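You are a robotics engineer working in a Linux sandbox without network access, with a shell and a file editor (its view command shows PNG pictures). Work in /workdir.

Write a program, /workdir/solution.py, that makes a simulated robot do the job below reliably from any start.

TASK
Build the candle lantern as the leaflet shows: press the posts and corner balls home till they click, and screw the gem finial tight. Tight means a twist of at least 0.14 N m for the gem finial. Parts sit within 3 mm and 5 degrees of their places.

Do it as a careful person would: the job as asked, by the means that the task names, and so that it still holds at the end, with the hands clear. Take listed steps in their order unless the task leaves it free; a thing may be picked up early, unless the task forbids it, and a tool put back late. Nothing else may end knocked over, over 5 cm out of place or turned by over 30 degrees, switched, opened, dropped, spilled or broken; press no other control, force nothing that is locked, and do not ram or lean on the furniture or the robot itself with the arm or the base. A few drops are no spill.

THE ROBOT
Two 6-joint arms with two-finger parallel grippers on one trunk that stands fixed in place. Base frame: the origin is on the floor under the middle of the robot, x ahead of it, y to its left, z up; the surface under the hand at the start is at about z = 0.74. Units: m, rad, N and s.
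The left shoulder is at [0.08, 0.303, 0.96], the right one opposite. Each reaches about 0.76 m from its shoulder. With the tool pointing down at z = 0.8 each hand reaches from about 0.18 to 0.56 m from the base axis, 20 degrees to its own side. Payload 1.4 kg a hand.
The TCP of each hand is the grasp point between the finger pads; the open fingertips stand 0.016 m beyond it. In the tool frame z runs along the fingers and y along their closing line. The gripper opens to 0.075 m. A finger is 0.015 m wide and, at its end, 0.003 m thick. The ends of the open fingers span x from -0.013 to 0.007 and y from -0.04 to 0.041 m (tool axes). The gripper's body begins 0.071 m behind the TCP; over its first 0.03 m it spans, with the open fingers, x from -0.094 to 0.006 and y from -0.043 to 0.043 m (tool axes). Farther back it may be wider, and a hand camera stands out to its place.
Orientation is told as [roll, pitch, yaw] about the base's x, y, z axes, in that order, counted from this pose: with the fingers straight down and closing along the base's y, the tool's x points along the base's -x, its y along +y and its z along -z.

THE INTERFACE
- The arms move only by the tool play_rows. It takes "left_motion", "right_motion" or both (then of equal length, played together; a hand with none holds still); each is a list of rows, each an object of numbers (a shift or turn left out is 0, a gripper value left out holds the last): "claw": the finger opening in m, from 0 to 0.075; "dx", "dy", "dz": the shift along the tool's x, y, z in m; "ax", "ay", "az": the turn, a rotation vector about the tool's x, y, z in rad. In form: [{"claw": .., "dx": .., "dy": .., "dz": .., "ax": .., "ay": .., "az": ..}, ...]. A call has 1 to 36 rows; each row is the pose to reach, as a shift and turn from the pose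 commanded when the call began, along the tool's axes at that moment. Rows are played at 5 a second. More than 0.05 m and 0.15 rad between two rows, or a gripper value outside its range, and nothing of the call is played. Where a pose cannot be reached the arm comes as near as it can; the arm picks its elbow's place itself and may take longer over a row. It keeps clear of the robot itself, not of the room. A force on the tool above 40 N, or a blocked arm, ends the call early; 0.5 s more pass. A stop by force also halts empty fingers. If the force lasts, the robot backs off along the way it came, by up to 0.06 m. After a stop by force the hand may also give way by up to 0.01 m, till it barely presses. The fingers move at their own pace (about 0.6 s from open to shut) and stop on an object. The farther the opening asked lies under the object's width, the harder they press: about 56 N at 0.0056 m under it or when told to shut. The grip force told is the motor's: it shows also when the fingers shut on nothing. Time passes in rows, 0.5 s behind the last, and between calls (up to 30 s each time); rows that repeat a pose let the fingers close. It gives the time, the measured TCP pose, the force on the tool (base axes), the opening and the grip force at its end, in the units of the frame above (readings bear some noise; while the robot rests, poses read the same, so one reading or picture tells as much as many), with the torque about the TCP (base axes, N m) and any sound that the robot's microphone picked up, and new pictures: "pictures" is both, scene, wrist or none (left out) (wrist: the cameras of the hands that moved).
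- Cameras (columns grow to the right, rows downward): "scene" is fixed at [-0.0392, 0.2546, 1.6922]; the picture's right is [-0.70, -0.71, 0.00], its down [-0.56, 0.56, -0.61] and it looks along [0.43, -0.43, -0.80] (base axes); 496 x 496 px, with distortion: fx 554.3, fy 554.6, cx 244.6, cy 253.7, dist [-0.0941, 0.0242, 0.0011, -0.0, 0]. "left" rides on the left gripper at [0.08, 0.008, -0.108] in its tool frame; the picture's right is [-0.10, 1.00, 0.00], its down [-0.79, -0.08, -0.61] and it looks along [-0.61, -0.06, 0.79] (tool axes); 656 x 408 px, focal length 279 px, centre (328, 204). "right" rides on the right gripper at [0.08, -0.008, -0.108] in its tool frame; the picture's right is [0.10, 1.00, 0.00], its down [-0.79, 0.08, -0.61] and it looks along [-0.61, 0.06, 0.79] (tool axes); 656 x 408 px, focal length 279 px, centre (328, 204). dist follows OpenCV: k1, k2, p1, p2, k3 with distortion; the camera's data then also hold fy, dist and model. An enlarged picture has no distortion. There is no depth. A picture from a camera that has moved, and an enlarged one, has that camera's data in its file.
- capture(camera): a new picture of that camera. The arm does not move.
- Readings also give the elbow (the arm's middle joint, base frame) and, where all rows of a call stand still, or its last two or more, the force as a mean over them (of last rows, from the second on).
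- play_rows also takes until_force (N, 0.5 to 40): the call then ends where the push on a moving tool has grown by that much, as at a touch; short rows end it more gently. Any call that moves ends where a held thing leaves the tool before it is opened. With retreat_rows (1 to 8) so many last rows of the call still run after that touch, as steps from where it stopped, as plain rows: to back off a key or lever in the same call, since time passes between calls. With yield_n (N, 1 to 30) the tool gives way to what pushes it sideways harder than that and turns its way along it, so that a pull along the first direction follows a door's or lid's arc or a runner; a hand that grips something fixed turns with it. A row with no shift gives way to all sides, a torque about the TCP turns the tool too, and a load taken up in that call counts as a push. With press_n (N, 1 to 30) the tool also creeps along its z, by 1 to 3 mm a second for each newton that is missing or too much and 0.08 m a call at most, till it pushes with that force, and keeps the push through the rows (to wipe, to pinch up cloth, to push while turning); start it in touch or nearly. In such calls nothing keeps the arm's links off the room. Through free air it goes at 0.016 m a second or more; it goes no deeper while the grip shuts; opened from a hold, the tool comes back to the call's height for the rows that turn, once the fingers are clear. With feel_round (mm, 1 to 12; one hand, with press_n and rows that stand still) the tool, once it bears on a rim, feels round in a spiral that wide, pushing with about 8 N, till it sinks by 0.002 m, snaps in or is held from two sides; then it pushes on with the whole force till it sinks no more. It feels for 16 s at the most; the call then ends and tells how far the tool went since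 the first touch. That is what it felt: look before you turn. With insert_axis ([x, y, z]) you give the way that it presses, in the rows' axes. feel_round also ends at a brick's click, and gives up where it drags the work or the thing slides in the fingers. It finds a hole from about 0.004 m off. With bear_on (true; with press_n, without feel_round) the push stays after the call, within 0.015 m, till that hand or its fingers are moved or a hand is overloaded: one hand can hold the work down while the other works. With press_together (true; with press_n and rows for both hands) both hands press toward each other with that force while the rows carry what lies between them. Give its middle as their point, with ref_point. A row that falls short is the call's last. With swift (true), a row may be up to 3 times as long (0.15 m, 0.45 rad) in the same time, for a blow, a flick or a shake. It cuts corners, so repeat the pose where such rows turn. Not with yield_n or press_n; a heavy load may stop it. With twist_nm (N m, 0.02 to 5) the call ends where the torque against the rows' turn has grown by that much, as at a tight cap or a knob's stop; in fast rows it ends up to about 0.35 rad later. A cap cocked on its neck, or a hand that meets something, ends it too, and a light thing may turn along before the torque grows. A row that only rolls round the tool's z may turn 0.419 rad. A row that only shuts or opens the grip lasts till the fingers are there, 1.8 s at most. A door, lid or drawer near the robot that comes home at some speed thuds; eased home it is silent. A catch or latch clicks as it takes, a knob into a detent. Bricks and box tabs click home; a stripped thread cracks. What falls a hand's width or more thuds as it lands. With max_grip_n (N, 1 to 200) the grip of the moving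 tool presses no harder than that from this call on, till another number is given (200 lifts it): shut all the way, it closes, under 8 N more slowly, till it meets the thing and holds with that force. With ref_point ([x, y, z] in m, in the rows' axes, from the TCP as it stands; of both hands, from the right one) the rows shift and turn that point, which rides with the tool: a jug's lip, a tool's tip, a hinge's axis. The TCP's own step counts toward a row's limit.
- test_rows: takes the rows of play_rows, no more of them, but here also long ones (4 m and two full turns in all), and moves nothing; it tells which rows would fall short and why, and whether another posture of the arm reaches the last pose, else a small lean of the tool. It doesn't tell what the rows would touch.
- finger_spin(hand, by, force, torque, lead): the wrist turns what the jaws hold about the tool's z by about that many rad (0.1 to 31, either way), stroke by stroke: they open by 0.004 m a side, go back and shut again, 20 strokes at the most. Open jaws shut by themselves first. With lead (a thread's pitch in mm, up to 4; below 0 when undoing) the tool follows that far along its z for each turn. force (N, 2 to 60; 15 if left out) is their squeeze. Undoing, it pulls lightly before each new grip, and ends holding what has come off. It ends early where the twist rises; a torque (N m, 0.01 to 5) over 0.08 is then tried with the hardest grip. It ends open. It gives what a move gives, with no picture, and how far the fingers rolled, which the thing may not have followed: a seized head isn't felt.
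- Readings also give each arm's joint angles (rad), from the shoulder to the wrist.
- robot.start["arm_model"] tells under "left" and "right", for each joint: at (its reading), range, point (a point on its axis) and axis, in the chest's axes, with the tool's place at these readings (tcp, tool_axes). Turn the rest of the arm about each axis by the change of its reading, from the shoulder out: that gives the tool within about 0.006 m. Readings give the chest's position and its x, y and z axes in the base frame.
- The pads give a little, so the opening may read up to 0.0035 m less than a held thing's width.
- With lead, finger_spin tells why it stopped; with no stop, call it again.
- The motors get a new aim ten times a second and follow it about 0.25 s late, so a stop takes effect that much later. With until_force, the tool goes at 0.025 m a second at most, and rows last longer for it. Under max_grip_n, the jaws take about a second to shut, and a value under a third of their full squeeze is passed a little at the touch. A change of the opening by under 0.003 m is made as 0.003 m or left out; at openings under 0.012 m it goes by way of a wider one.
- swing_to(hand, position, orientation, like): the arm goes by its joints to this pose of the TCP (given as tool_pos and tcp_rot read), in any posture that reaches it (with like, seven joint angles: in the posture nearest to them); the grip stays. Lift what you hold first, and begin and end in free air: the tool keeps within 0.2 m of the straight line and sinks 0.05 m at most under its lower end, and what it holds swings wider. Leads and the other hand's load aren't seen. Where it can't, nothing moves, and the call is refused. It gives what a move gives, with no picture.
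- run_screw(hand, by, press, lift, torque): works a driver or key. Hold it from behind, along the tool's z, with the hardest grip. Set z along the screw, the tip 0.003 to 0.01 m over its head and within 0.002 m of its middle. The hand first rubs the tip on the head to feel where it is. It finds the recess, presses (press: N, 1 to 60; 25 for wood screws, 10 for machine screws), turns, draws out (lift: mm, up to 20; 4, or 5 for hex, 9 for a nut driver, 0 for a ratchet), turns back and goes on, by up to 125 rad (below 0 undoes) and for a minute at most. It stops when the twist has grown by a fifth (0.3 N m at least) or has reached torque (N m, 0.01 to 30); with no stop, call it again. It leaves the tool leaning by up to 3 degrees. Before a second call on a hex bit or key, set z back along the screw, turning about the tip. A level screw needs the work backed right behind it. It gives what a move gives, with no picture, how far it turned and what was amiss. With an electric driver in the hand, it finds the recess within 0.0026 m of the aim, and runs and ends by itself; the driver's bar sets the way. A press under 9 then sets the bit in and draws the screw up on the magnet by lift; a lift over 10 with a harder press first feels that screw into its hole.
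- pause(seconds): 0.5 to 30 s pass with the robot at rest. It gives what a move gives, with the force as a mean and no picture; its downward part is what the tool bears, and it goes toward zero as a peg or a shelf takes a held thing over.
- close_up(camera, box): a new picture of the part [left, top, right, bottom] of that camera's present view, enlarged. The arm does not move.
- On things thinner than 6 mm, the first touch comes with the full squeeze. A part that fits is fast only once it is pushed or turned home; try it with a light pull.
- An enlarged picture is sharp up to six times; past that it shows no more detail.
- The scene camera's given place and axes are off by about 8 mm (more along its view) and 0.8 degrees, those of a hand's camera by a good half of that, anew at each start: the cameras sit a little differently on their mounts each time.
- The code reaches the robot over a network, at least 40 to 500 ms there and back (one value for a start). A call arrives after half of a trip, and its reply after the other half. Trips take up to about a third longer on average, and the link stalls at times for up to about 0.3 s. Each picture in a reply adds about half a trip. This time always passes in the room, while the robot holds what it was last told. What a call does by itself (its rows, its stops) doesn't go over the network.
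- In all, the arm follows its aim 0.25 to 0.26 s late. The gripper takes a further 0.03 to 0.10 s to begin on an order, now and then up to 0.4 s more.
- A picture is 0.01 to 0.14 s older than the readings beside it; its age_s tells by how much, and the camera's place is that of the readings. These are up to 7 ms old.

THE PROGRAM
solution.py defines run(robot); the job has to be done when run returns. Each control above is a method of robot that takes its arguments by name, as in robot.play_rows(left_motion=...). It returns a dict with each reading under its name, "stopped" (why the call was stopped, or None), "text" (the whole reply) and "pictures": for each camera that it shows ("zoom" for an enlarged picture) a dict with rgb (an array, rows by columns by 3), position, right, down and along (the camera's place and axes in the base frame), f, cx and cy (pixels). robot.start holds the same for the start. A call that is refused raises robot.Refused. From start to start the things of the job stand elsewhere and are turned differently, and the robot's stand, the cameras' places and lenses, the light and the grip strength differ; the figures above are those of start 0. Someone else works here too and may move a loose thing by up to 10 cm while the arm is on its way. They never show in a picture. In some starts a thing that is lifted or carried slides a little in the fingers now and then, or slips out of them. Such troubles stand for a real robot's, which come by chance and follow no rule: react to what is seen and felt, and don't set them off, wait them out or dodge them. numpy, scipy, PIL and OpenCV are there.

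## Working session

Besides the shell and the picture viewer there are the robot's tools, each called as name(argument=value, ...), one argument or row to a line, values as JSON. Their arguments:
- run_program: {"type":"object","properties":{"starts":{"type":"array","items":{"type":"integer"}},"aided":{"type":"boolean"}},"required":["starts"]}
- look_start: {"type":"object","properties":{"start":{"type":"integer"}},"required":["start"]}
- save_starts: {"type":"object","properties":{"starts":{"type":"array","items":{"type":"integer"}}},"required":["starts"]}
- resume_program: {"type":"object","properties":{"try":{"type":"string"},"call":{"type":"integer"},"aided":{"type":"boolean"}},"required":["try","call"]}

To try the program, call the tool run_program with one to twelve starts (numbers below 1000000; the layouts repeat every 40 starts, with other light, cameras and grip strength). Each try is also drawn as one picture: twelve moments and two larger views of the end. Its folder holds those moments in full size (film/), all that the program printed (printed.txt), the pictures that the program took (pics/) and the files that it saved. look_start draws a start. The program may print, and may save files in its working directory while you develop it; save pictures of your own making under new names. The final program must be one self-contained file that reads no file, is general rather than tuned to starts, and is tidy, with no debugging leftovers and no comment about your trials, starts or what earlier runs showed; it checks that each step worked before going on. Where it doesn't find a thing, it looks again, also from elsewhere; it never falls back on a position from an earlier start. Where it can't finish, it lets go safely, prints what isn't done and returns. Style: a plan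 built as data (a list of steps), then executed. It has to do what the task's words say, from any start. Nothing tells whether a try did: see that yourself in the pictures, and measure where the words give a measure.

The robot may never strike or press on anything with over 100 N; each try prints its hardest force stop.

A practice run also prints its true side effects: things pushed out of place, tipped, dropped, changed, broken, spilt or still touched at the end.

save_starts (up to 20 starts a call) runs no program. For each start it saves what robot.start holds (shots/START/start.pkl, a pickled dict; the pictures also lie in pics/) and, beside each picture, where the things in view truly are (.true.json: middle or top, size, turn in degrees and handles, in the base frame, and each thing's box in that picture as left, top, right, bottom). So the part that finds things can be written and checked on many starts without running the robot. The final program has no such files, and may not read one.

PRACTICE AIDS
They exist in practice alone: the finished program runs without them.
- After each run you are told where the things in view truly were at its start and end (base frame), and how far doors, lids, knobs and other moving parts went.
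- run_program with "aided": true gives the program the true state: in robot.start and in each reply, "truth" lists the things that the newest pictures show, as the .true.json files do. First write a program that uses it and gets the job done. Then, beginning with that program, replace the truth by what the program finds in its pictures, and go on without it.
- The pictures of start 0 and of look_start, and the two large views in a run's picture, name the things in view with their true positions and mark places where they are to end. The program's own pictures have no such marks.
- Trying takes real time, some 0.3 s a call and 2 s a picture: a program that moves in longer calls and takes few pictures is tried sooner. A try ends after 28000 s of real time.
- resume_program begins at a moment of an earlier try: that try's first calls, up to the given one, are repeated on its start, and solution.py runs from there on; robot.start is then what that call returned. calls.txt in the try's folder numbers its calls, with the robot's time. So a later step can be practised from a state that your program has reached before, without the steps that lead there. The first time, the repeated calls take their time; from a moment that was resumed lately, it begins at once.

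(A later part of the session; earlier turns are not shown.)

```bash
cd /workdir; cat src/e_kin.py src/f_belief.py src/g_arm.py
```

```text
# ---------------------------------------------------------------------------
# Kinematics
# ---------------------------------------------------------------------------

class Chain:
    """One arm's geometry. Joints: swing, shoulder, elbow, wrist pitch, wrist side, roll."""

    def __init__(self, model, chest):
        used = [k for k, axis in enumerate(model["axis"]) if any(axis)]
        at, limits = np.array(model["at"])[used], np.array(model["range"])[used]
        base, shoulder, elbow, wrist, side, _ = np.array(model["point"])[used] + chest
        axes, reach = np.array(model["tool_axes"]), np.array(model["tcp"]) + chest - wrist
        pitch_axis, side_axis = np.array(model["axis"])[used][[3, 4]]
        link = unit(np.cross(pitch_axis, side_axis))
        link *= np.sign(link @ (side - wrist))
        self.base = np.r_[base[:2], shoulder[2]]
        self.offset = np.linalg.norm((shoulder - base)[:2])
        self.upper, self.fore = np.linalg.norm(elbow - shoulder), np.linalg.norm(wrist - elbow)
        self.link = link @ (side - wrist)
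        self.hand = axes @ (reach - self.link * link) * [1, 0, 1]
        self.crook = at[2] - math.acos(unit(elbow - shoulder) @ unit(wrist - elbow))
        half = np.diff(limits, axis=1)[:, 0] / 2
        self.low = np.r_[-2.5, limits[1, 0], self.crook, -half[3:]]
        self.high = np.r_[2.5, limits[1:3, 1], half[3:]]

    def frames(self, q):
        """Joint points (..., 6, 3), joint axes (..., 6, 3) and the tool pose (..., 4, 4)."""
        q = np.asarray(q, float)[..., None]
        swing, shoulder, elbow, pitch, side, roll = np.moveaxis(q, -2, 0)
        out = np.concatenate([np.cos(swing), np.sin(swing), 0 * swing], -1)
        across = np.cross(UP, out)

        def way(angle):
            return np.sin(angle) * out + np.cos(angle) * UP

        total = shoulder + elbow + pitch
        points = [self.base + 0 * out, self.base + self.offset * out]
        for length, angle in ((self.upper, shoulder), (self.fore, shoulder + elbow - self.crook), (self.link, total)):
            points.append(points[-1] + length * way(angle))
        back = way(total + math.pi / 2)
        z = np.cos(side) * way(total) - np.sin(side) * across
        x = np.cos(roll) * back + np.sin(roll) * np.cross(z, back)
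        T = np.zeros(q.shape[:-2] + (4, 4))
        T[..., :3, :] = np.stack([x, np.cross(z, x), z, points[-1] + self.hand[0] * x + self.hand[2] * z], -1)
        T[..., 3, 3] = 1
        return np.stack(points + points[-1:], -2), np.stack([UP + 0 * out, across, across, across, back, z], -2), T

    def tool(self, q):
        return self.frames(q)[2]

    def jacobian(self, q):
        points, axes, T = self.frames(q)
        return np.vstack([np.cross(axes, T[:3, 3] - points).T, axes.T])

    def solve(self, T):
        """Joint angles for tool poses, and the room (rad) to the nearest limit; below 0 is out of reach."""
        x, z = T[..., :3, 0], T[..., :3, 2]
        hub = T[..., :3, 3] - self.hand[0] * x - self.hand[2] * z - self.base
        swing = np.arctan2(hub[..., 1], hub[..., 0])
        out = np.stack([np.cos(swing), np.sin(swing), 0 * swing], -1)
        side = -np.arcsin(np.clip((z * np.cross(UP, out)).sum(-1), -1, 1))
        total = np.arctan2((z * out).sum(-1), z[..., 2]) % (2 * math.pi)
        back = np.cos(total)[..., None] * out - np.sin(total)[..., None] * UP
        roll = np.arctan2((x * np.cross(z, back)).sum(-1), (x * back).sum(-1))
        far = np.hypot(hub[..., 0], hub[..., 1]) - self.offset - self.link * np.sin(total)
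        high = hub[..., 2] - self.link * np.cos(total)
        cosine = (far ** 2 + high ** 2 - self.upper ** 2 - self.fore ** 2) / (2 * self.upper * self.fore)
        bend = np.arccos(np.clip(cosine, -1, 1))
        shoulder = np.arctan2(far, high) - np.arctan2(self.fore * np.sin(bend), self.upper + self.fore * np.cos(bend))
        q = np.stack([swing, shoulder, bend + self.crook, total - shoulder - bend - self.crook, side, roll], -1)
        room = np.minimum(q - self.low, self.high - q)
        room[..., 2] = np.minimum(0.8 * (1 - cosine), self.high[2] - q[..., 2])
        return q, room.min(-1)


def read_pose(reply, hand):
    return pose(reply[hand + "_tool_pos"], Rotation.from_euler("xyz", reply[hand + "_tcp_rot"]).as_matrix() @ FINGERS_DOWN)


# ---------------------------------------------------------------------------
# What is known: one Gaussian over the arms' errors and the poses of all bodies
# ---------------------------------------------------------------------------

def carry(A, B):
    """Maps a step of pose A to the step of a pose B that is fixed to it."""
    M = np.eye(6)
    M[:3, 3:] = -cross_matrix(B[:3, 3] - A[:3, 3])
    return M


def both(T):
    """Turns a step from the axes of T into the outer axes."""
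    return np.kron(np.eye(2), T[:3, :3])


class Belief:
    """Also serves as the room's frame, the parent of all that stands by itself."""

    def __init__(self):
        self.cov, self.owners = np.zeros((0, 0)), []

    def pose(self):
        return np.eye(4)

    def jacobian(self):
        return np.zeros((6, len(self.cov)))

    def add(self, owner, cov):
        self.owners.append(owner)
        self.cov = block_diag(self.cov, cov)
        return slice(len(self.cov) - len(cov), len(self.cov))

    def restate(self, slot, rows, noise):
        """Makes a slot's errors a linear function of the present ones, plus noise."""
        mixed = rows @ self.cov
        self.cov[slot], self.cov[:, slot] = mixed, mixed.T
        self.cov[slot, slot] = mixed @ rows.T + noise

    def update(self, H, info, pull):
        shared = self.cov @ H.T
        gain = shared @ np.linalg.inv(np.eye(len(H)) + info @ H @ shared)
        self.cov = self.cov - gain @ info @ shared.T
        self.cov = (self.cov + self.cov.T) / 2
        step = gain @ pull
        for owner in self.owners:
            owner.absorb(step[owner.slot])

    def relation(self, body, frame):
        """The Jacobian and covariance of a body's pose as seen from another frame (room axes)."""
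        H = body.jacobian() - carry(frame.pose(), body.pose()) @ frame.jacobian()
        return H, H @ self.cov @ H.T


class Body:
    """A rigid thing at pose T in its parent: the room, a hand or another body."""

    def __init__(self, belief, kind=None, name=""):
        self.belief, self.kind, self.name = belief, kind, name
        self.parent, self.T, self.play = None, np.eye(4), None
        self.slot = belief.add(self, np.zeros((6, 6)))

    @property
    def shape(self):
        return self.kind.shape

    def pose(self):
        return self.parent.pose() @ self.T

    def line(self):
        """The body and all those that it rests in."""
        return [self] + (self.parent.line() if isinstance(self.parent, Body) else [])

    def root(self):
        return self.line()[-1]

    def jacobian(self):
        outer = self.parent.pose()
        J = carry(outer, outer @ self.T) @ self.parent.jacobian()
        J[:, self.slot] += both(outer)
        return J

    def absorb(self, step):
        self.T = nudged(self.T, step)

    def put(self, parent, T, cov, play=None):
        """Starts afresh at T in the parent; play is how far it may shift there unnoticed."""
        self.parent, self.T, self.play = parent, T, cov if play is None else play
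        self.belief.restate(self.slot, self.belief.jacobian(), cov)

    def attach(self, parent):
        """Changes the parent and keeps all that is known."""
        rows = both(parent.pose()).T @ self.belief.relation(self, parent)[0]
        self.parent, self.T = parent, inv(parent.pose()) @ self.pose()
        self.belief.restate(self.slot, rows, 0)

    def loosen(self, cov):
        self.belief.cov[self.slot, self.slot] += cov

    def expect(self, frame, T, deviations):
        """Takes it as measured that the body is at T in a frame, within deviations along T's own axes."""
        there = frame.pose() @ T
        info = both(there) @ np.diag(np.asarray(deviations, float) ** -2) @ both(there).T
        self.belief.update(self.belief.relation(self, frame)[0], info, info @ gap(there, self.pose()))


# ---------------------------------------------------------------------------
# An arm: its readings, its true pose as far as it is known, and its motions
# ---------------------------------------------------------------------------

ROW_KEYS = ("dx", "dy", "dz", "ax", "ay", "az")
WIDEST = 75 * MM
LINK_MASSES = (1.2, 0.8, 0.45, 0.4, 0.4)
STIFFNESS = np.array([80, 80, 80, 10, 10, 10])   # of the joints, N m per rad
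WOBBLE = 0.0025
# Mean and deviation of the errors between readings and truth.
JOINT_ERRORS = np.vstack([
    [(0, WOBBLE)] * 6,                                                # what the terms below leave over
    [(0, 0.03)] * 6,                                                  # zero offsets
    [(0, 0), (0.004, 0.002), (0.004, 0.002), (0.014, 0.006), (0.014, 0.006), (0, 0)],  # give under weight
    [(0, 0), (0.002, 0.003), (0.002, 0.003), (0.002, 0.003), (0.002, 0.003), (0, 0)],  # play
    [(0, 0.005)] * 12])                                               # eccentricity
FRAME_ERRORS = np.vstack([
    [(0, 0.003)] * 3, [(0, 0.008), (-0.014, 0.008), (0, 0.008)],      # the arm's foot
    [(0, 0.002)] * 3, [(0, 0.001)] * 3])                              # link lengths, hand


class Trouble(Exception):
    """A step did not go as planned."""


class Camera(Body):
    def __init__(self, arm):
        super().__init__(arm.belief, name=arm.name)
        first = arm.robot.start["pictures"][arm.name]
        self.lens, self.level = Lens(first), np.percentile(np.mean(first["rgb"], 2), 75)
        self.mount = inv(arm.read) @ self.lens.read_pose
        self.put(arm, self.mount, spread(4 * MM, 0.45 * DEG))

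    def covers(self, tools, points):
        """Whether each point shows beside the fingers, for each tool pose."""
        views = np.linalg.inv(tools @ self.T)
        spots = points @ views[:, :3, :3].transpose(0, 2, 1) + views[:, None, :3, 3]
        across, down, ahead = np.moveaxis(spots, -1, 0)
        return self.lens.shows(spots, 30) & (down < np.maximum(-0.16 * ahead, 1.1 * np.abs(across) - 0.3 * ahead))

    def shoot(self, points=None, most=6.0):
        """A picture, enlarged around points of the room if any are given."""
        zoom, robot = 1, self.parent.robot
        if points is not None:
            pixels = self.lens.project(moved(inv(self.pose()), points))
            size = np.array([self.lens.width, self.lens.height])
            low, high = np.clip(pixels.min(0), 0, size), np.clip(pixels.max(0), 0, size)
            zoom = min(most, (size / (high - low + 16)).min())
        if zoom > 1.1:
            corner = np.clip((low + high - size / zoom) / 2, 0, size - size / zoom)
            data = robot.close_up(camera=self.name, box=np.r_[corner, corner + size / zoom].tolist())["pictures"]["zoom"]
        else:
            data = robot.capture(camera=self.name)["pictures"][self.name]
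        picture = Picture(data, self.level)
        self.parent.sense(picture.read_pose @ inv(self.mount))
        return picture


class Arm:
    def __init__(self, robot, belief, name):
        self.robot, self.belief, self.name = robot, belief, name
        self.chain = Chain(robot.start["arm_model"][name], np.array(robot.start["chest position"]))
        errors = np.vstack([JOINT_ERRORS, FRAME_ERRORS])
        self.errors, self.slot = errors[:, 0], belief.add(self, np.diag(errors[:, 1] ** 2))
        self.read = self.rest = read_pose(robot.start, name)
        self.q, self.known = self.chain.solve(self.read)[0], None
        self.camera = Camera(self)
        self.held, self.clicked = None, False
        self.hear(robot.start)

    @property
    def shape(self):
        return hand_shape(max(0, round(self.opening / MM * 10)))

    def truly(self, q):
        """The true tool pose at joint readings q, and its Jacobian by the errors."""
        points, axes, T = self.chain.frames(q)
        centres = np.vstack([(points[1:4] + points[2:5]) / 2, points[4] + np.outer([0.03, 0.09], T[:3, 2])])
        moments = np.cross(centres[None] - points[:, None], -9.81 * UP) * np.array(LINK_MASSES)[:, None]
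        load = (np.triu(np.einsum("jki,ji->jk", moments, axes), -1)).sum(1)
        terms = np.hstack([np.diag(t) for t in (np.ones(6), np.ones(6), load, np.tanh(load / 0.1), np.sin(q), np.cos(q))])
        points, axes, T = self.chain.frames(q + terms @ self.errors[:len(JOINT_ERRORS)])
        shifts = np.hstack([unit(points[2:5] - points[1:4]).T, T[:3, :3]])
        frame = np.hstack([carry(pose(self.chain.base), T), np.vstack([shifts, 0 * shifts])])
        joints = np.vstack([np.cross(axes, T[:3, 3] - points).T, axes.T])
        return nudged(T, frame @ self.errors[len(JOINT_ERRORS):]), np.hstack([joints @ terms, frame])

    def pose(self):
        self.known = self.known or self.truly(self.q)
        return self.known[0]

    def jacobian(self):
        self.pose()
        J = self.belief.jacobian()
        J[:, self.slot] = self.known[1]
        return J

    def absorb(self, step):
        self.errors, self.known = self.errors + step, None

    def joints_for(self, T):
        """The joint readings at which the tool truly is at T, and their room to the limits."""
        read = T
        for _ in range(3):
            q = self.chain.solve(read)[0]
            read = nudged(self.chain.tool(q), gap(T, self.truly(q)[0]))
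        return self.chain.solve(read)

    def posture(self):
        """The joint angles that a flawless arm would have with its tool where this one's truly is."""
        return self.chain.solve(self.pose())[0]

    def spheres(self, claw=None):
        """Spheres in the tool frame that cover the hand and its load."""
        spheres = hand_spheres(round((self.opening if claw is None else claw) / MM))
        load = moved(self.held.T, skin(self.held.kind)) if self.held else np.zeros((0, 3))
        return np.vstack([spheres, np.c_[load, np.zeros(len(load))]])

    def obstacle(self, T):
        """For the tool at T: the hand's shape with its load, its pose, and spheres along the arm."""
        joints = self.chain.frames(self.chain.solve(T)[0])[0]
        limbs = np.vstack([np.linspace(a, b, 7) for a, b in zip(joints[1:4], joints[2:5])])
        hull = Shape().add(hand_hull(round(self.opening / MM)), np.eye(4))
        return hull.add(self.held.shape, self.held.T) if self.held else hull, T, limbs

    def sense(self, read):
        q = self.chain.solve(read)[0]
        way = np.linalg.norm(q - self.q)
        keep = math.exp(-way / 0.35 - 0.08 * min(1, way / 0.01))
        wobble = slice(self.slot.start, self.slot.start + 6)
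        self.belief.restate(wobble, keep * np.eye(len(self.belief.cov))[wobble], np.eye(6) * (1 - keep ** 2) * WOBBLE ** 2)
        self.errors[:6] *= keep
        self.read, self.q, self.known = read, q, None

    def hear(self, reply):
        self.sense(read_pose(reply, self.name))
        self.opening, self.reply = reply[self.name + "_opening"], reply
        self.force = np.array(reply[self.name + "_force"])
        self.clicked |= bool(re.search("snap|click", str(reply.get("heard"))))
        return reply

    def rows(self, reads, claw=None):
        rows, vector = [], np.zeros(3)
        for read in reads:
            step = inv(self.rest) @ read
            short = turn_of(step[:3, :3])
            vector = min(short, short - 2 * math.pi * unit(short), key=lambda way: np.linalg.norm(way - vector))
            rows.append(dict(zip(ROW_KEYS, np.r_[step[:3, 3], vector].tolist())))
            if claw is not None:
                rows[-1]["claw"] = float(np.clip(claw, 0, WIDEST))
        return rows

    def play(self, reads, claw=None, touching=False, **options):
        """Plays poses, given as they would be read, until a call is stopped. Rows count from rest, the pose that the
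        arm takes when nothing holds it back; so in free air each call makes up for the error of the one before."""
        reads = [T for start, end in itertools.pairwise([self.rest, *reads]) for T in between(start, end, 0.045, 0.14)]
        for first in range(0, len(reads), 36):
            batch = reads[first:first + 36]
            stopped = self.hear(self.robot.play_rows(**{self.name + "_motion": self.rows(batch, claw)}, **options))["stopped"]
            self.rest = batch[-1] if touching and not stopped else self.read
            if stopped:
                return stopped

    def reaches(self, poses):
        """Whether the robot agrees to take the tool to these poses, as far as its own body goes."""
        joints = [self.joints_for(T)[0] for T in poses]
        way = np.linspace(self.q, joints[0], 3 + int(np.abs(joints[0] - self.q).max() / 0.35))[1:-1]
        text = self.robot.test_rows(**{self.name + "_motion": self.rows(self.chain.tool(np.vstack([way, joints])))})["text"]
        short = re.search(r"fall short: row ([\d, ]+)", text)
        return not short or max(map(int, re.findall(r"\d+", short[1]))) <= len(way)

    def swing(self, corners, claw=None, pace=1.0):
        """Goes through joint postures, easing in and out."""
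        corners = np.vstack([self.q, corners])
        fine = np.vstack([np.linspace(a, b, 40) for a, b in zip(corners, corners[1:])])
        reads = self.chain.tool(fine)
        shifts = np.linalg.norm(np.diff(reads[:, :3, 3], axis=0), axis=1) / 0.036
        turns = Rotation.from_matrix(reads[1:, :3, :3] @ reads[:-1, :3, :3].transpose(0, 2, 1)).magnitude() / 0.125
        way = np.r_[0, np.cumsum(np.maximum(shifts, turns) / pace)]
        speeds = np.r_[0.5, np.ones(max(0, math.ceil(way[-1] - 1.25))), 0.5, 0.25]
        marks = np.cumsum(speeds) / speeds.sum() * way[-1]
        return self.play(self.chain.tool(np.array([np.interp(marks, way, joint) for joint in fine.T]).T), claw)

    def glide(self, T, stride=12 * MM, via=(), touching=False):
        """Takes the tool in straight lines to where it truly is at T."""
        way = [on for start, end in itertools.pairwise([self.pose(), *via, T]) for on in between(start, end, stride, 0.1)]
        return self.play(self.chain.tool(np.array([self.joints_for(on)[0] for on in way])), touching=touching)

    def grip(self, claw):
        return self.play([self.rest] * 2, claw, touching=True)

    def bearing(self, q, force, point):
        """The pose to command so that the tool, kept at posture q, pushes straight down at one of its own points."""
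        tool = self.chain.tool(q)
        lever = carry(tool, tool @ pose(point))[:3] @ self.chain.jacobian(q)
        return self.chain.tool(q - force * lever[2] / STIFFNESS)

    def give(self, point):
        """How far one of the tool's own points yields upwards, in m per N."""
        return moved(self.read, point)[2] - moved(self.bearing(self.q, 1.0, point), point)[2]

    def press(self, force, point):
        """Pushes straight down and eases off again."""
        shares = np.r_[np.linspace(0.15, 1, 7), 1, 1, 0.7, 0.4, 0.15, 0.05]
        return self.play([self.bearing(self.q, force * share, point) for share in shares], touching=True)

    def swivel(self, angle, stride, force, point, twist):
        """Turns about the vertical through one of the tool's own points while pushing down on it. Tells whether the
        twist was reached, and how far the tool turned."""
        start, count = self.pose(), math.ceil(abs(angle) / stride)
        tools = [swivelled(angle * (k + 1) / count, moved(start, point)) @ start for k in range(count)]
        stopped = self.play([self.bearing(self.joints_for(T)[0], force, point) for T in tools], touching=True, twist_nm=twist)
        turned = angle / 2 + yaw_of(yawed(-angle / 2) @ self.pose() @ inv(start))
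        if not stopped:
            self.play([self.read])
        return "torque" in (stopped or ""), turned
```

```bash
cd /workdir; cat src/h_room.py src/i_station.py
```

```text
# ---------------------------------------------------------------------------
# Clearance and paths
# ---------------------------------------------------------------------------

CELL = 2.5 * MM
GRID_CORNER, GRID_SIZE = np.array([-0.15, -0.95]), np.array([420, 760])
MARGINS = np.array([0, 1, 2, 4, 6, 8, 12, 18, 24])
STAND = Shape().solid(box_corners((-80, 152), (-442, 442), (740, 862)))
NEVER = 1e6


@functools.lru_cache(maxsize=None)
def hand_spheres(opening):
    """Spheres (x, y, z, radius) in the tool frame that cover the hand at an opening in whole mm."""
    spheres = []
    for z in (16, 13, 10, 7, 3, -3, -11, -20, -28, -35, -48):
        back, inner, outer = (np.interp(-z, -FINGER[:, 0], FINGER[:, k]) for k in (1, 2, 3))
        for x in np.linspace(back, 7, min(7, 2 + int((7 - back) / 12))):
            faces = (inner, outer) if x in (back, 7) else (outer,)
            spheres += [(x, side * (opening / 2 + y), z, 0) for side in (1, -1) for y in faces]
    half = max(46, opening / 2 + 24) - 14
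    spheres += [(x, y, -68, 18) for x in np.linspace(-82, -8, 4) for y in np.linspace(-half, half, 4)]
    spheres += [(-52, 0, -100, 40), (-44, 0, -135, 34), (-44, 0, -170, 36), (-44, 0, -200, 36)]
    spheres += [(0, 0, -130, 10), (25, 0, -125, 10), (50, 0, -120, 10), (84, 0, -112, 24)]
    return np.array(spheres) * MM


@functools.lru_cache(maxsize=None)
def skin(kind):
    """Points on a part's outside."""
    corners = kind.corners[ConvexHull(kind.corners).vertices]
    points = np.array([a + (b - a) * k / 6 for a, b in itertools.combinations(corners, 2) for k in range(1, 6)])
    points = points[np.abs(kind.shape.distance(points)) < MM]
    return np.vstack([corners, points[np.unique(np.round(points / (16 * MM)), axis=0, return_index=True)[1]]])


class Room:
    """Height maps of the given (shape, pose) pairs on the table, widened by each of the margins. other is the
    second arm; shunned are (chain, tool pose) pairs that have not worked."""

    def __init__(self, things, other=None, shunned=()):
        self.other, self.shunned = other, shunned
        heights = np.full(GRID_SIZE, TABLE, np.float32)
        for shape, T in things + [(STAND, np.eye(4))]:
            for planes, corners in zip(shape.solids, shape.corners):
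                self.paint(heights, planes @ inv(T), moved(T, corners))
        maps = [heights]
        for grow in np.diff(MARGINS):
            maps.append(cv2.dilate(maps[-1], cv2.getStructuringElement(cv2.MORPH_ELLIPSE, (2 * grow + 1,) * 2)))
        self.maps = np.stack(maps, -1).reshape(-1, len(maps))

    @staticmethod
    def paint(heights, planes, corners):
        low, high = (np.clip((bound[:2] - GRID_CORNER) / CELL + pad, 0, GRID_SIZE).astype(int)
                     for bound, pad in ((corners.min(0), -1), (corners.max(0), 3)))
        cells = np.stack(np.mgrid[low[0]:high[0], low[1]:high[1]], -1) * CELL + GRID_CORNER
        rise = np.where(np.abs(planes[:, 2]) < 1e-4, 1e-4, planes[:, 2])
        bounds = -(cells @ planes[:, :2].T + planes[:, 3] - 0.4 * CELL * np.linalg.norm(planes[:, :2], axis=1)) / rise
        top = np.where(rise > 0, bounds, corners[:, 2].max()).min(-1)
        bottom = np.where(rise < 0, bounds, corners[:, 2].min()).max(-1)
        patch = heights[low[0]:high[0], low[1]:high[1]]
        patch[:] = np.maximum(patch, np.where(top >= bottom, top, 0))

    def heights(self, points):
        cells = np.clip(np.rint((points[..., :2] - GRID_CORNER) / CELL), 0, GRID_SIZE - 1).astype(np.int32)
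        return self.maps[cells[..., 0] * GRID_SIZE[1] + cells[..., 1]]

    def clearance(self, chain, q, spheres):
        """The least distance of the arm, with these spheres in its tool frame, to anything, at each posture."""
        joints, _, T = chain.frames(q)
        limbs = joints[:, 3:4] + (joints[:, 2:3] - joints[:, 3:4]) * np.array([0, 0.2, 0.4, 0.6])[:, None]
        points = np.concatenate([spheres[:, :3] @ T[:, :3, :3].transpose(0, 2, 1) + T[:, None, :3, 3], limbs], 1)
        radii = np.r_[spheres[:, 3], [38 * MM] * 4]
        free = np.minimum(points[..., 2:].astype(np.float32) - self.heights(points), (MARGINS + 0.4) * CELL).max(-1)
        if self.other:
            shape, place, limbs = self.other
            near = np.linalg.norm(T[:, :3, 3] - place[:3, 3], axis=1) < 0.55
            there = points[near].reshape(-1, 3)
            apart = np.minimum(shape.distance(moved(inv(place), there)),
                               np.linalg.norm(there[:, None] - limbs, axis=-1).min(1) - 42 * MM)
            free[near] = np.minimum(free[near], apart.reshape(-1, len(radii)))
        return (free - radii).min(1)

    def costs(self, chain, tools, spheres, lifts=(), least=0.3 * MM):
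        """How awkward each tool pose is, if it must also be reached when shifted by each of the lifts."""
        shape, tools = tools.shape[:-2], tools.reshape(-1, 4, 4)
        q, room = chain.solve(tools)
        for lift in lifts:
            room = np.minimum(room, chain.solve(lift(tools))[1])
        costs = np.full(len(tools), NEVER)
        reached = np.flatnonzero((room > 0.07) & (tools[:, 2, 3] - 0.12 * tools[:, 2, 2] > TABLE + 0.05))
        for batch in np.array_split(reached, 1 + len(reached) // 500):
            if len(batch):
                free = self.clearance(chain, q[batch], spheres)
                costs[batch] = np.where(free > least, 4 * MM / (np.abs(free) + MM) + 0.012 / room[batch] ** 2
                                        + 0.1 * q[batch, 4] ** 2, NEVER)
        return (costs + sum(3 * likeness(tools, T) for owner, T in self.shunned if owner is chain)).reshape(shape)

    def blind(self, eyes, targets):
        """Whether something stands in the view from each eye to its target."""
        points = eyes[..., None, :] + (targets - eyes)[..., None, :] * np.linspace(0.1, 0.7, 5)[:, None]
        return (self.heights(points)[..., 1] > points[..., 2]).any(-1)

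    def risk(self, chain, a, b, spheres, ends):
        """What it costs that the joint motion from a to b comes near things. The ends of the whole way are given as
        (tool position, clearance): close to them, less is asked."""
        q = np.linspace(a, b, 3 + int(np.abs(b - a).max() / 0.025))
        at, free = chain.tool(q)[:, :3, 3], self.clearance(chain, q, spheres)
        wanted, needed = (np.minimum(most, np.min([there + slope * np.linalg.norm(at - end, axis=1) for end, there in ends],
                                                  axis=0) - 1.5 * MM) for slope, most in ((0.2, 19 * MM), (0.01, 6 * MM)))
        return NEVER if (free < needed).any() else 200 * max(0, (wanted - free).max())

    def path(self, chain, start, goal, spheres, rng):
        """Postures that lead from start to goal, found on a small road map whose edges are checked on demand."""
        nodes = np.array([start, goal])
        tools = chain.tool(nodes)
        ends = list(zip(tools[:, :3, 3], self.clearance(chain, nodes, spheres)))
        if not self.risk(chain, start, goal, spheres, ends):
            return [goal]
        for T, q in zip(tools, nodes):
            inward = unit((chain.base - T[:3, 3]) * [1, 1, 0])
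            above = [raised(T, h) for h in (0.02, 0.04, 0.07, 0.1, 0.14, 0.18, 0.23)] + [backed(0.04)(T)]
            above += [nudged(T, np.r_[UP * rng.uniform(0.02, 0.3) + inward * rng.uniform(-0.07, 0.15) + rng.normal(0, 0.025, 3),
                                      np.cross(UP, inward) * rng.uniform(0, 0.5)]) for _ in range(24)]
            postures, room = chain.solve(np.array(above))
            nodes = np.vstack([nodes, postures[room > 0.03], [[q[0], 0.1, 1.3, 1.1, 0, 0], [q[0], 0.1, 1.4, 1.3, 0, q[5]]]])
        nodes = np.vstack([nodes[:2], nodes[2:][self.clearance(chain, nodes[2:], spheres) > 0]])
        at = chain.tool(nodes)[:, :3, 3]
        lengths = np.linalg.norm(at[:, None] - at, axis=-1) + 0.15 * np.linalg.norm(nodes[:, None] - nodes, axis=-1) + 0.04
        checked = np.eye(len(nodes), dtype=bool)
        while True:
            usable = lengths if checked.sum() < len(nodes) + 400 else np.where(checked, lengths, NEVER)
            distance, before = dijkstra(usable, indices=0, return_predecessors=True)
            if distance[1] > NEVER / 2:
                return None
            route = [1]
            while route[0]:
                route.insert(0, before[route[0]])
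            edge = next((edge for edge in zip(route, route[1:]) if not checked[edge]), None)
            if edge is None:
                return list(nodes[route[1:]])
            lengths[edge] += self.risk(chain, *nodes[list(edge)], spheres, ends)
            checked[edge] = True


# ---------------------------------------------------------------------------
# The work station: getting about, looking and searching
# ---------------------------------------------------------------------------

KIT = {"plinth": PLINTH, "rack": FULL_RACK, "tray": TRAY, "frame": FRAME, "roof": ROOF, "cup": CUP, "candle": CANDLE,
       "finial": FINIAL, **{f"ball {n}": BALL for n in (1, 2, 3, 4)}, **{f"post {n}": POST for n in (1, 2, 3, 4)},
       "mirror": MIRROR, **{f"pane {n}": PANE for n in (1, 2, 3)}}
LEAFLET = Shape().solid([(x, y, z) for y in (-900, 900) for x, z in ((155, 0), (293, 260), (400, 0), (400, 260))])
UNSEEN = Shape().solid(box_corners((160, 700), (-900, 900), (740, 880))).add(LEAFLET, pose((0.33, 0, TABLE)))
TABLE_SPOTS = np.array(list(itertools.product(np.arange(0.13, 0.66, 0.02), np.arange(-0.8, 0.7, 0.02), (TABLE + 0.015,))))
ON_TABLE = spread(np.array([2.5, 2.5, 0.1]) * MM, np.array([0.05, 0.05, 2.5]) * DEG)
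IN_SEAT = spread(0.4 * MM, 1.2 * DEG)
SURE = {FULL_RACK: 0.46, RACK: 0.45, TRAY: 0.38, BALL: 0.45, PLINTH: 0.52, FINIAL: 0.52}

# What is left of a body that is no longer seen: where it was, and what may still stand there.
Trace = collections.namedtuple("Trace", "parent middle ghosts")
# One way to do a thing: what it costs, the arm, the tool poses that it takes, and what else belongs to it.
Choice = collections.namedtuple("Choice", "cost arm tools details")


def edgewise(camera, body, shift, angle):
    """A pane that is seen edge-on tells little of how it lies in its own plane: a spread of this much in that plane.
    For all else, none."""
    T = body.pose()
    flat = getattr(body, "kind", None) in (MIRROR, PANE) and abs(unit(T[:3, 3] - camera.pose()[:3, 3]) @ T[:3, 1]) < 0.25
    return flat * both(T) @ spread(shift * (X + Z), angle * Y) @ both(T).T


class Station:
    def __init__(self, robot):
        self.robot, self.belief, self.rng = robot, Belief(), np.random.default_rng(0)
        self.arms = [Arm(robot, self.belief, name) for name in ("right", "left")]
        self.bodies = {name: Body(self.belief, kind, name) for name, kind in KIT.items()}
        self.plinth, self.rack, self.stocked = self.bodies["plinth"], self.bodies["rack"], False
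        self.lost, self.aim, self.shunned = {}, None, []
        self.front = math.inf   # the table is known to reach this near to the robot
        for arm in self.arms:
            arm.grip(14 * MM)
            self.look(arm, [arm])

    def other(self, arm):
        return self.arms[arm is self.arms[0]]

    def located(self):
        return [body for body in self.bodies.values() if body.root().parent]

    def missing(self):
        return [body for body in self.bodies.values() if not body.parent]

    def lose(self, body):
        """Gives up where a body is; it will be searched for around there."""
        ghosts = [(thing.shape, thing.pose()) for thing in self.located() if body in thing.line()]
        middle, parent, body.parent = moved(body.pose(), body.kind.middle), body.parent, None
        if parent in self.arms:
            parent.held, parent, ghosts = None, None, []
        self.lost[body] = Trace(parent, middle, ghosts)
        raise Trouble(f"the {body.name} is not where it should be")

    # Getting about

    def room(self, arm=None, without=(), other_at=None):
        """What stands on the table; for a given arm also the other arm, where it is or with its tool at a pose."""
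        things = [(body.shape, body.pose()) for body in self.located()
                  if body not in without and body.root().parent is self.belief]
        things += [ghost for trace in self.lost.values() for ghost in trace.ghosts]
        things.append((LEAFLET, pose(self.rack.T[:3, 3])) if self.rack.parent else (UNSEEN, np.eye(4)))
        other = arm and self.other(arm)
        return Room(things, other and other.obstacle(other.pose() if other_at is None else other_at), self.shunned)

    def travel(self, arm, T, claw=None):
        """Takes the tool to T along a free path."""
        self.aim = arm.chain, T
        path = self.room(arm).path(arm.chain, arm.posture(), arm.chain.solve(T)[0], arm.spheres(claw), self.rng)
        if path is None:
            raise Trouble(f"the {arm.name} arm finds no free way")
        stopped = arm.swing([arm.joints_for(arm.chain.tool(q))[0] for q in path], claw)
        if stopped or np.linalg.norm(gap(T, arm.pose())[:3]) > 15 * MM:
            raise Trouble(f"the {arm.name} arm did not arrive ({stopped})")

    def park(self, arm):
        side = np.sign(arm.chain.base[1])
        T = tool_pose((0.23, 0.54 * side, 1.0), 0.9 * side)
        if np.linalg.norm(gap(T, arm.pose())[:3]) > 0.05:
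            self.travel(arm, T)

    def choose(self, choices, tries=30):
        """The cheapest choice that the robot agrees to, if any; a refusal also counts against the choices like it."""
        choices = [choice for choice in choices if choice.cost < NEVER]
        costs, ends = np.array([choice.cost for choice in choices]), np.array([choice.tools[-1] for choice in choices])
        for _ in range(min(tries, len(choices))):
            best = costs.argmin()
            _, arm, tools, _ = choices[best]
            if not self.other(arm).held:
                self.park(self.other(arm))
            if arm.reaches(tools):
                return choices[best]
            costs += 2 * likeness(ends, tools[-1]) * [choice.arm is arm for choice in choices]
            costs[best] = math.inf

    # Looking

    def screens(self, camera, body, T=None):
        """All that may stand between a camera and a body."""
        eye = camera.pose()[:3, 3]
        middle, radius = (body.pose()[:3, 3], 0.05) if body in self.arms else (
            moved(body.pose() if T is None else T, body.kind.middle), body.kind.radius)
        screens = [(arm.shape, arm.pose(), (0.8 if arm.camera is camera else 2) * MM)
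                   for arm in self.arms if arm is not body and np.linalg.norm(arm.pose()[:3, 3] - eye) < 0.45]
        screens.append((STAND, np.eye(4), 0))
        for thing in self.located():
            centre = moved(thing.pose(), thing.kind.middle)
            nearest = eye + (middle - eye) * np.clip((centre - eye) @ (middle - eye) / np.sum((middle - eye) ** 2), 0, 1)
            if thing is not body and np.linalg.norm(centre - nearest) < radius + thing.kind.radius and thing.kind is not TRAY:
                screens.append((thing.shape, thing.pose(), -MM if thing is getattr(body, "parent", None) else 0.6 * MM))
        return screens

    def learn(self, camera, body, fit):
        """Takes a fit into the belief; a body that is not where it was thought to be has shifted."""
        if getattr(body, "kind", None) is BALL and fit.T[:3, 2] @ body.pose()[:3, 2] < 0.97:
            body.T = pose(body.T[:3, 3], (inv(body.parent.pose()) @ fit.T)[:3, :3])
            body.loosen(spread(0, 10 * DEG))
        sight = fit.T[:3, 3] - camera.pose()[:3, 3]
        bias = spread(0.1 * MM, 0.15 * DEG) + block_diag(0.004 ** 2 * np.outer(sight, sight), np.zeros((3, 3)))
        soften = np.linalg.inv(np.eye(6) + fit.info @ (bias + edgewise(camera, body, 2 * MM, 2 * DEG)))
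        info, pull = soften @ fit.info, soften @ (fit.info @ gap(fit.T, body.pose()) + fit.pull)
        for looser in (1, 4, 25, 0):
            H, cov = self.belief.relation(body, camera)
            weighed = np.linalg.solve(np.eye(6) + info @ cov, pull)
            fit.surprise = weighed @ cov @ weighed
            if fit.surprise < 22 or not looser or body in self.arms:
                break
            for shifted in {body, body.root()}:
                shifted.loosen(looser * shifted.play)
        self.belief.update(H, info, pull)

    def measure(self, camera, picture, body, strict=False):
        """Fits a body to the picture near where it is expected. None if it is out of sight, else whether it is there."""
        cov, screens = 3 * self.belief.relation(body, camera)[1] + spread(0.5 * MM, 0.5 * DEG), self.screens(camera, body)
        play = np.zeros((6, 6))
        for link in {body, body.root()} if body not in self.arms else ():
            outer = carry(link.pose(), body.pose()) @ both(link.parent.pose())
            play += outer @ link.play @ outer.T
        sure = SURE.get(getattr(body, "kind", None), 0.56)
        stiffness = edgewise(camera, body, 0.4 / MM, 0.6 / DEG)
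        near, far = (np.linalg.inv(np.linalg.inv(cov + more * play) + stiffness) for more in (1, 12))
        fit = fit_part(picture, camera.pose(), body, body.pose(), near, screens)
        if fit.support < sure + 0.1 and fit.seen > 0.12:
            farther = fit_part(picture, camera.pose(), body, body.pose(), far, screens)
            fit = farther if farther.support > max(sure, fit.support + 0.08) else fit
        self.fit = fit  #dev
        if fit.seen < (0.4 if strict else 0.12):
            return None
        there = fit.support > sure - (0 if strict else 0.12)
        if there:
            self.learn(camera, body, fit)
        return there

    def look(self, arm, *groups, strict=False):
        """One close picture for each group of bodies; tells for each body what measure does."""
        seen = {}
        for group in groups:
            points = [moved(body.pose(), np.vstack(body.shape.corners[:2] + body.shape.corners[4:6] if body in self.arms
                                                   else body.shape.corners)) for body in group]
            picture = arm.camera.shoot(np.vstack(points), 4.5)
            for body in group:
                seen[body] = self.measure(arm.camera, picture, body, strict)
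        return seen

    # Searching

    def vacant(self, spots):
        """Whether a thing that is still missing could lie at each spot."""
        free = np.all((spots[:, :2] > TABLE_SPOTS[0, :2]) & (spots[:, :2] < TABLE_SPOTS[-1, :2]), axis=1)
        for body in self.located():
            if body.parent is self.belief and body.kind not in (RACK, TRAY):
                free &= np.linalg.norm(spots - moved(body.T, body.kind.middle), axis=1) > 0.6 * body.kind.radius
        return free & (LEAFLET.distance(spots - self.rack.T[:3, 3]) > 0 if self.rack.parent else True)

    def examine(self, camera, wide, body, guess):
        """The best fit of a missing body to a close picture of a place, over all the ways that it can lie."""
        kind, middle = body.kind, moved(guess, body.kind.middle)
        picture, guesses = wide, [guess]
        if kind.radius < 0.12:
            picture = camera.shoot(middle + 1.2 * kind.radius * np.vstack([np.eye(3), -np.eye(3)]))
            near = sightings(picture, camera.pose(), kind, kind.rests,
                             lambda spots: np.linalg.norm(spots - middle, axis=1) < 8 * MM + 0.25 * kind.radius)
            guesses = [T for _, T in near[:2 * len(kind.rests)]] or guesses
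        J = camera.jacobian()[3:5]
        askew, sight = math.sqrt(np.trace(J @ self.belief.cov @ J.T)), middle - camera.pose()[:3, 3]
        lean = math.hypot(askew, (0.5 if kind in FLAT else 9) * DEG)
        cov = spread(2 * MM + 0.02 * kind.radius, (lean, lean, 6 * DEG))
        cov[:3, :3] += np.outer(sight, sight) * (0.02 ** 2 + askew ** 2)
        screens = self.screens(camera, body, guess)
        fits = [(fit_part(picture, camera.pose(), body, T, cov, screens, 2), T) for T in guesses]
        fit, T = max(fits, key=lambda entry: entry[0].evidence)
        if kind is FULL_RACK:   # the posts stand in a row, so the fit may be off by one of them
            fits += [(fit_part(picture, camera.pose(), body, fit.T @ step, spread(3 * MM, 0.7 * DEG), screens, 2), T @ step)
                     for step in (pose(X * side * np.diff(RACK_PLACES)[0] * MM) for side in (1, -1))]
            fit, T = max(fits, key=lambda entry: entry[0].evidence)
        self.picture, self.fit = picture, fit  #dev
        fit.colour = picture.share(kind.tint, picture.project(moved(inv(camera.pose()) @ fit.T, kind.core)))
        return fit, T, picture

    def identify(self, camera, wide, bodies, rests):
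        """Looks in a picture for missing bodies of one kind."""
        kind = bodies[0].kind
        for score, guess in sightings(wide, camera.pose(), kind, kind.rests[:rests], self.vacant)[:len(bodies) + 3]:
            middle = moved(guess, kind.middle)[None]
            hidden = any(shape.hides(moved(inv(T), camera.pose()[:3, 3]), moved(inv(T), middle), 2 * MM)[0]
                         for shape, T, _ in self.screens(camera, bodies[0], guess)) and kind.radius < 0.12
            if score < 0.3 or hidden or not self.vacant(middle)[0]:
                continue
            fit, T, picture = self.examine(camera, wide, bodies[0], guess)
            if fit.support > SURE.get(kind, 0.6) and fit.seen > (0.4 if kind.radius > 0.12 else 0.6) and fit.colour > 0.65:
                body, flat = bodies.pop(0), kind in FLAT
                if self.lost.pop(body, None) and kind is PLINTH:
                    same = min((pose(R=R) for R in QUARTERS), key=lambda quarter: abs(yaw_of(inv(body.T) @ T @ quarter)))
                    T, fit = T @ same, fit_part(picture, camera.pose(), body, fit.T @ same, IN_SEAT, ())
                lean = (0.05 if flat else 8) * DEG
                body.put(self.belief, T, spread((0.05, 0.05, (0.1 if flat else 5) * MM), (lean, lean, 15 * DEG)),
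                         ON_TABLE if flat else spread(2.5 * MM, 3 * DEG))
                self.learn(camera, body, fit)
                if kind is FULL_RACK:
                    body.kind = RACK
                    for post, hole in zip([post for post in self.missing() if post.kind is POST], POST_HOLES):
                        post.put(body, hole, IN_SEAT)
                if not bodies:
                    return

    def look_again(self, arm, body):
        """A body that seemed gone may be found at its old place from another side."""
        body.parent, middle, _ = self.lost[body]
        if (body in self.located() and arm.camera.lens.shows(moved(inv(arm.camera.pose()), middle), 40)
                and self.look(arm, [body], strict=True)[body]):
            del self.lost[body]
        else:
            body.parent = None

    def stock_rack(self, camera, picture):
        """The rack's slots hold the panes; the golden one is the mirror."""
        view = inv(camera.pose()) @ self.rack.T
        gold = np.array([picture.share(GOLD, picture.project(moved(view @ slot, PANE.core))) for slot in PANE_SLOTS])
        self.stocked = np.sort(gold)[-1] > np.sort(gold)[-2] + 0.4
        panes = [body for body in self.bodies.values() if body.kind in (MIRROR, PANE)]
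        for pane, slot in zip(panes, np.argsort(-gold)) if self.stocked else ():
            pane.put(self.rack, PANE_SLOTS[slot], spread(np.array([0.5, 2, 0.3]) * MM, np.array([0.2, 2.5, 0.6]) * DEG))

    def find_front(self, arm, picture):
        """Follows the bright table top from the rack towards the robot, as far as this picture shows it."""
        xs = self.rack.T[0, 3] - np.arange(0.14, 0.3, 0.004)
        spots = np.array(list(itertools.product(xs, np.arange(-0.5, 0.4, 0.01), (TABLE,))))
        shown = arm.camera.covers(arm.pose()[None], spots).reshape(len(xs), -1)
        bright = picture.share(TOP, picture.project(moved(inv(arm.camera.pose()), spots))[:, None]).reshape(len(xs), -1)
        top = (bright * shown).sum(1) > np.maximum(7, 0.4 * shown.sum(1))
        self.front = min(self.front, xs[np.argmin(np.r_[top[2:], False]) + 1])

    def settle(self, body):
        """A loose thing rests on the table or on a mat."""
        T = body.pose()
        corners = moved(T, body.kind.corners)
        ground = Room([(mat.shape, mat.T) for mat in self.located() if mat.kind in (RACK, TRAY)]).heights(corners)[:, 0]
        above = corners[:, 2] - ground
        if body.parent is self.belief and np.ptp(ground) < MM and abs(above.min()) < 7 * MM:
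            H = body.jacobian()[2:3] + np.cross(corners[above.argmin()] - T[:3, 3], UP) @ body.jacobian()[3:]
            info = np.array([[(1.2 * MM) ** -2]])
            self.belief.update(H, info, info[0] * -above.min())

    def viewpoints(self, arm):
        """Tool poses high over the table, and how well each shows each spot of it."""
        side, draw = np.sign(arm.chain.base[1]), self.rng.uniform
        tools = np.array([tool_pose(arm.chain.base * [1, 1, 0] + turn(UP * swing) @ (draw(0.2, 0.42), 0, draw(0.97, 1.05)),
                                    swing + draw(-1.8, 1.8), draw(-0.45, 0.2))
                          for swing in side * draw(-1.2, 1.0, 900)])
        tools = tools[self.room().costs(arm.chain, tools, arm.spheres(), least=18 * MM) < 2][:200]
        distances = np.linalg.norm(TABLE_SPOTS - (tools @ arm.camera.T)[:, None, :3, 3], axis=-1)
        return [(arm, T) for T in tools], arm.camera.covers(tools, TABLE_SPOTS) * np.clip(2.6 - 4.5 * distances, 0, 1)

    def search(self, wanted):
        """Looks from one place after another till the wanted bodies are found."""
        if not wanted:
            return
        views, shown = zip(*(self.viewpoints(arm) for arm in self.arms if not arm.held))
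        views, shown = sum(views, []), np.vstack(shown)
        eyes = np.array([(T @ arm.camera.T)[:3, 3] for arm, T in views])
        chances = 0.1 + np.exp(-np.sum((TABLE_SPOTS - (0.4, -0.12, TABLE)) ** 2 / np.array([0.2, 0.5, 1]) ** 2, axis=1))
        for trace in self.lost.values():
            chances += 30 * np.exp(-np.sum((TABLE_SPOTS - trace.middle)[:, :2] ** 2, axis=1) / 0.13 ** 2)
        for attempt in range(16):
            if all(body.parent for body in wanted):
                return
            best = (shown @ (chances * self.vacant(TABLE_SPOTS))).argmax()
            arm, T = views[best]
            chances *= 1 - 0.75 * shown[best]
            shown[np.linalg.norm(eyes - eyes[best], axis=1) < 0.07] *= 0.4
            if not arm.reaches([T]):
                continue
            self.park(self.other(arm))
            self.travel(arm, T, None if arm.opening < 20 * MM else 14 * MM)
            wide = arm.camera.shoot()
            for body in self.located():
                if body.kind in FLAT:
                    self.measure(arm.camera, wide, body)
            for body in list(self.lost):
                self.look_again(arm, body)
            for kind in dict.fromkeys(body.kind for body in self.missing()):
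                bodies = [body for body in self.missing() if body.kind is kind]
                if kind is MIRROR and self.rack.parent and not self.stocked:
                    self.stock_rack(arm.camera, wide)
                elif bodies and (self.rack.parent or kind in (PLINTH, FULL_RACK)) and (self.stocked or kind is not PANE):
                    self.identify(arm.camera, wide, bodies, 1 if kind is FINIAL else None)
            if self.rack.parent:
                self.find_front(arm, wide)
                log("FRONT", self.front / MM, (self.rack.T[0, 3] - self.front) / MM)
        if not all(body.parent for body in wanted):
            raise Trouble("cannot find the " + ", ".join(body.name for body in wanted if not body.parent))
```

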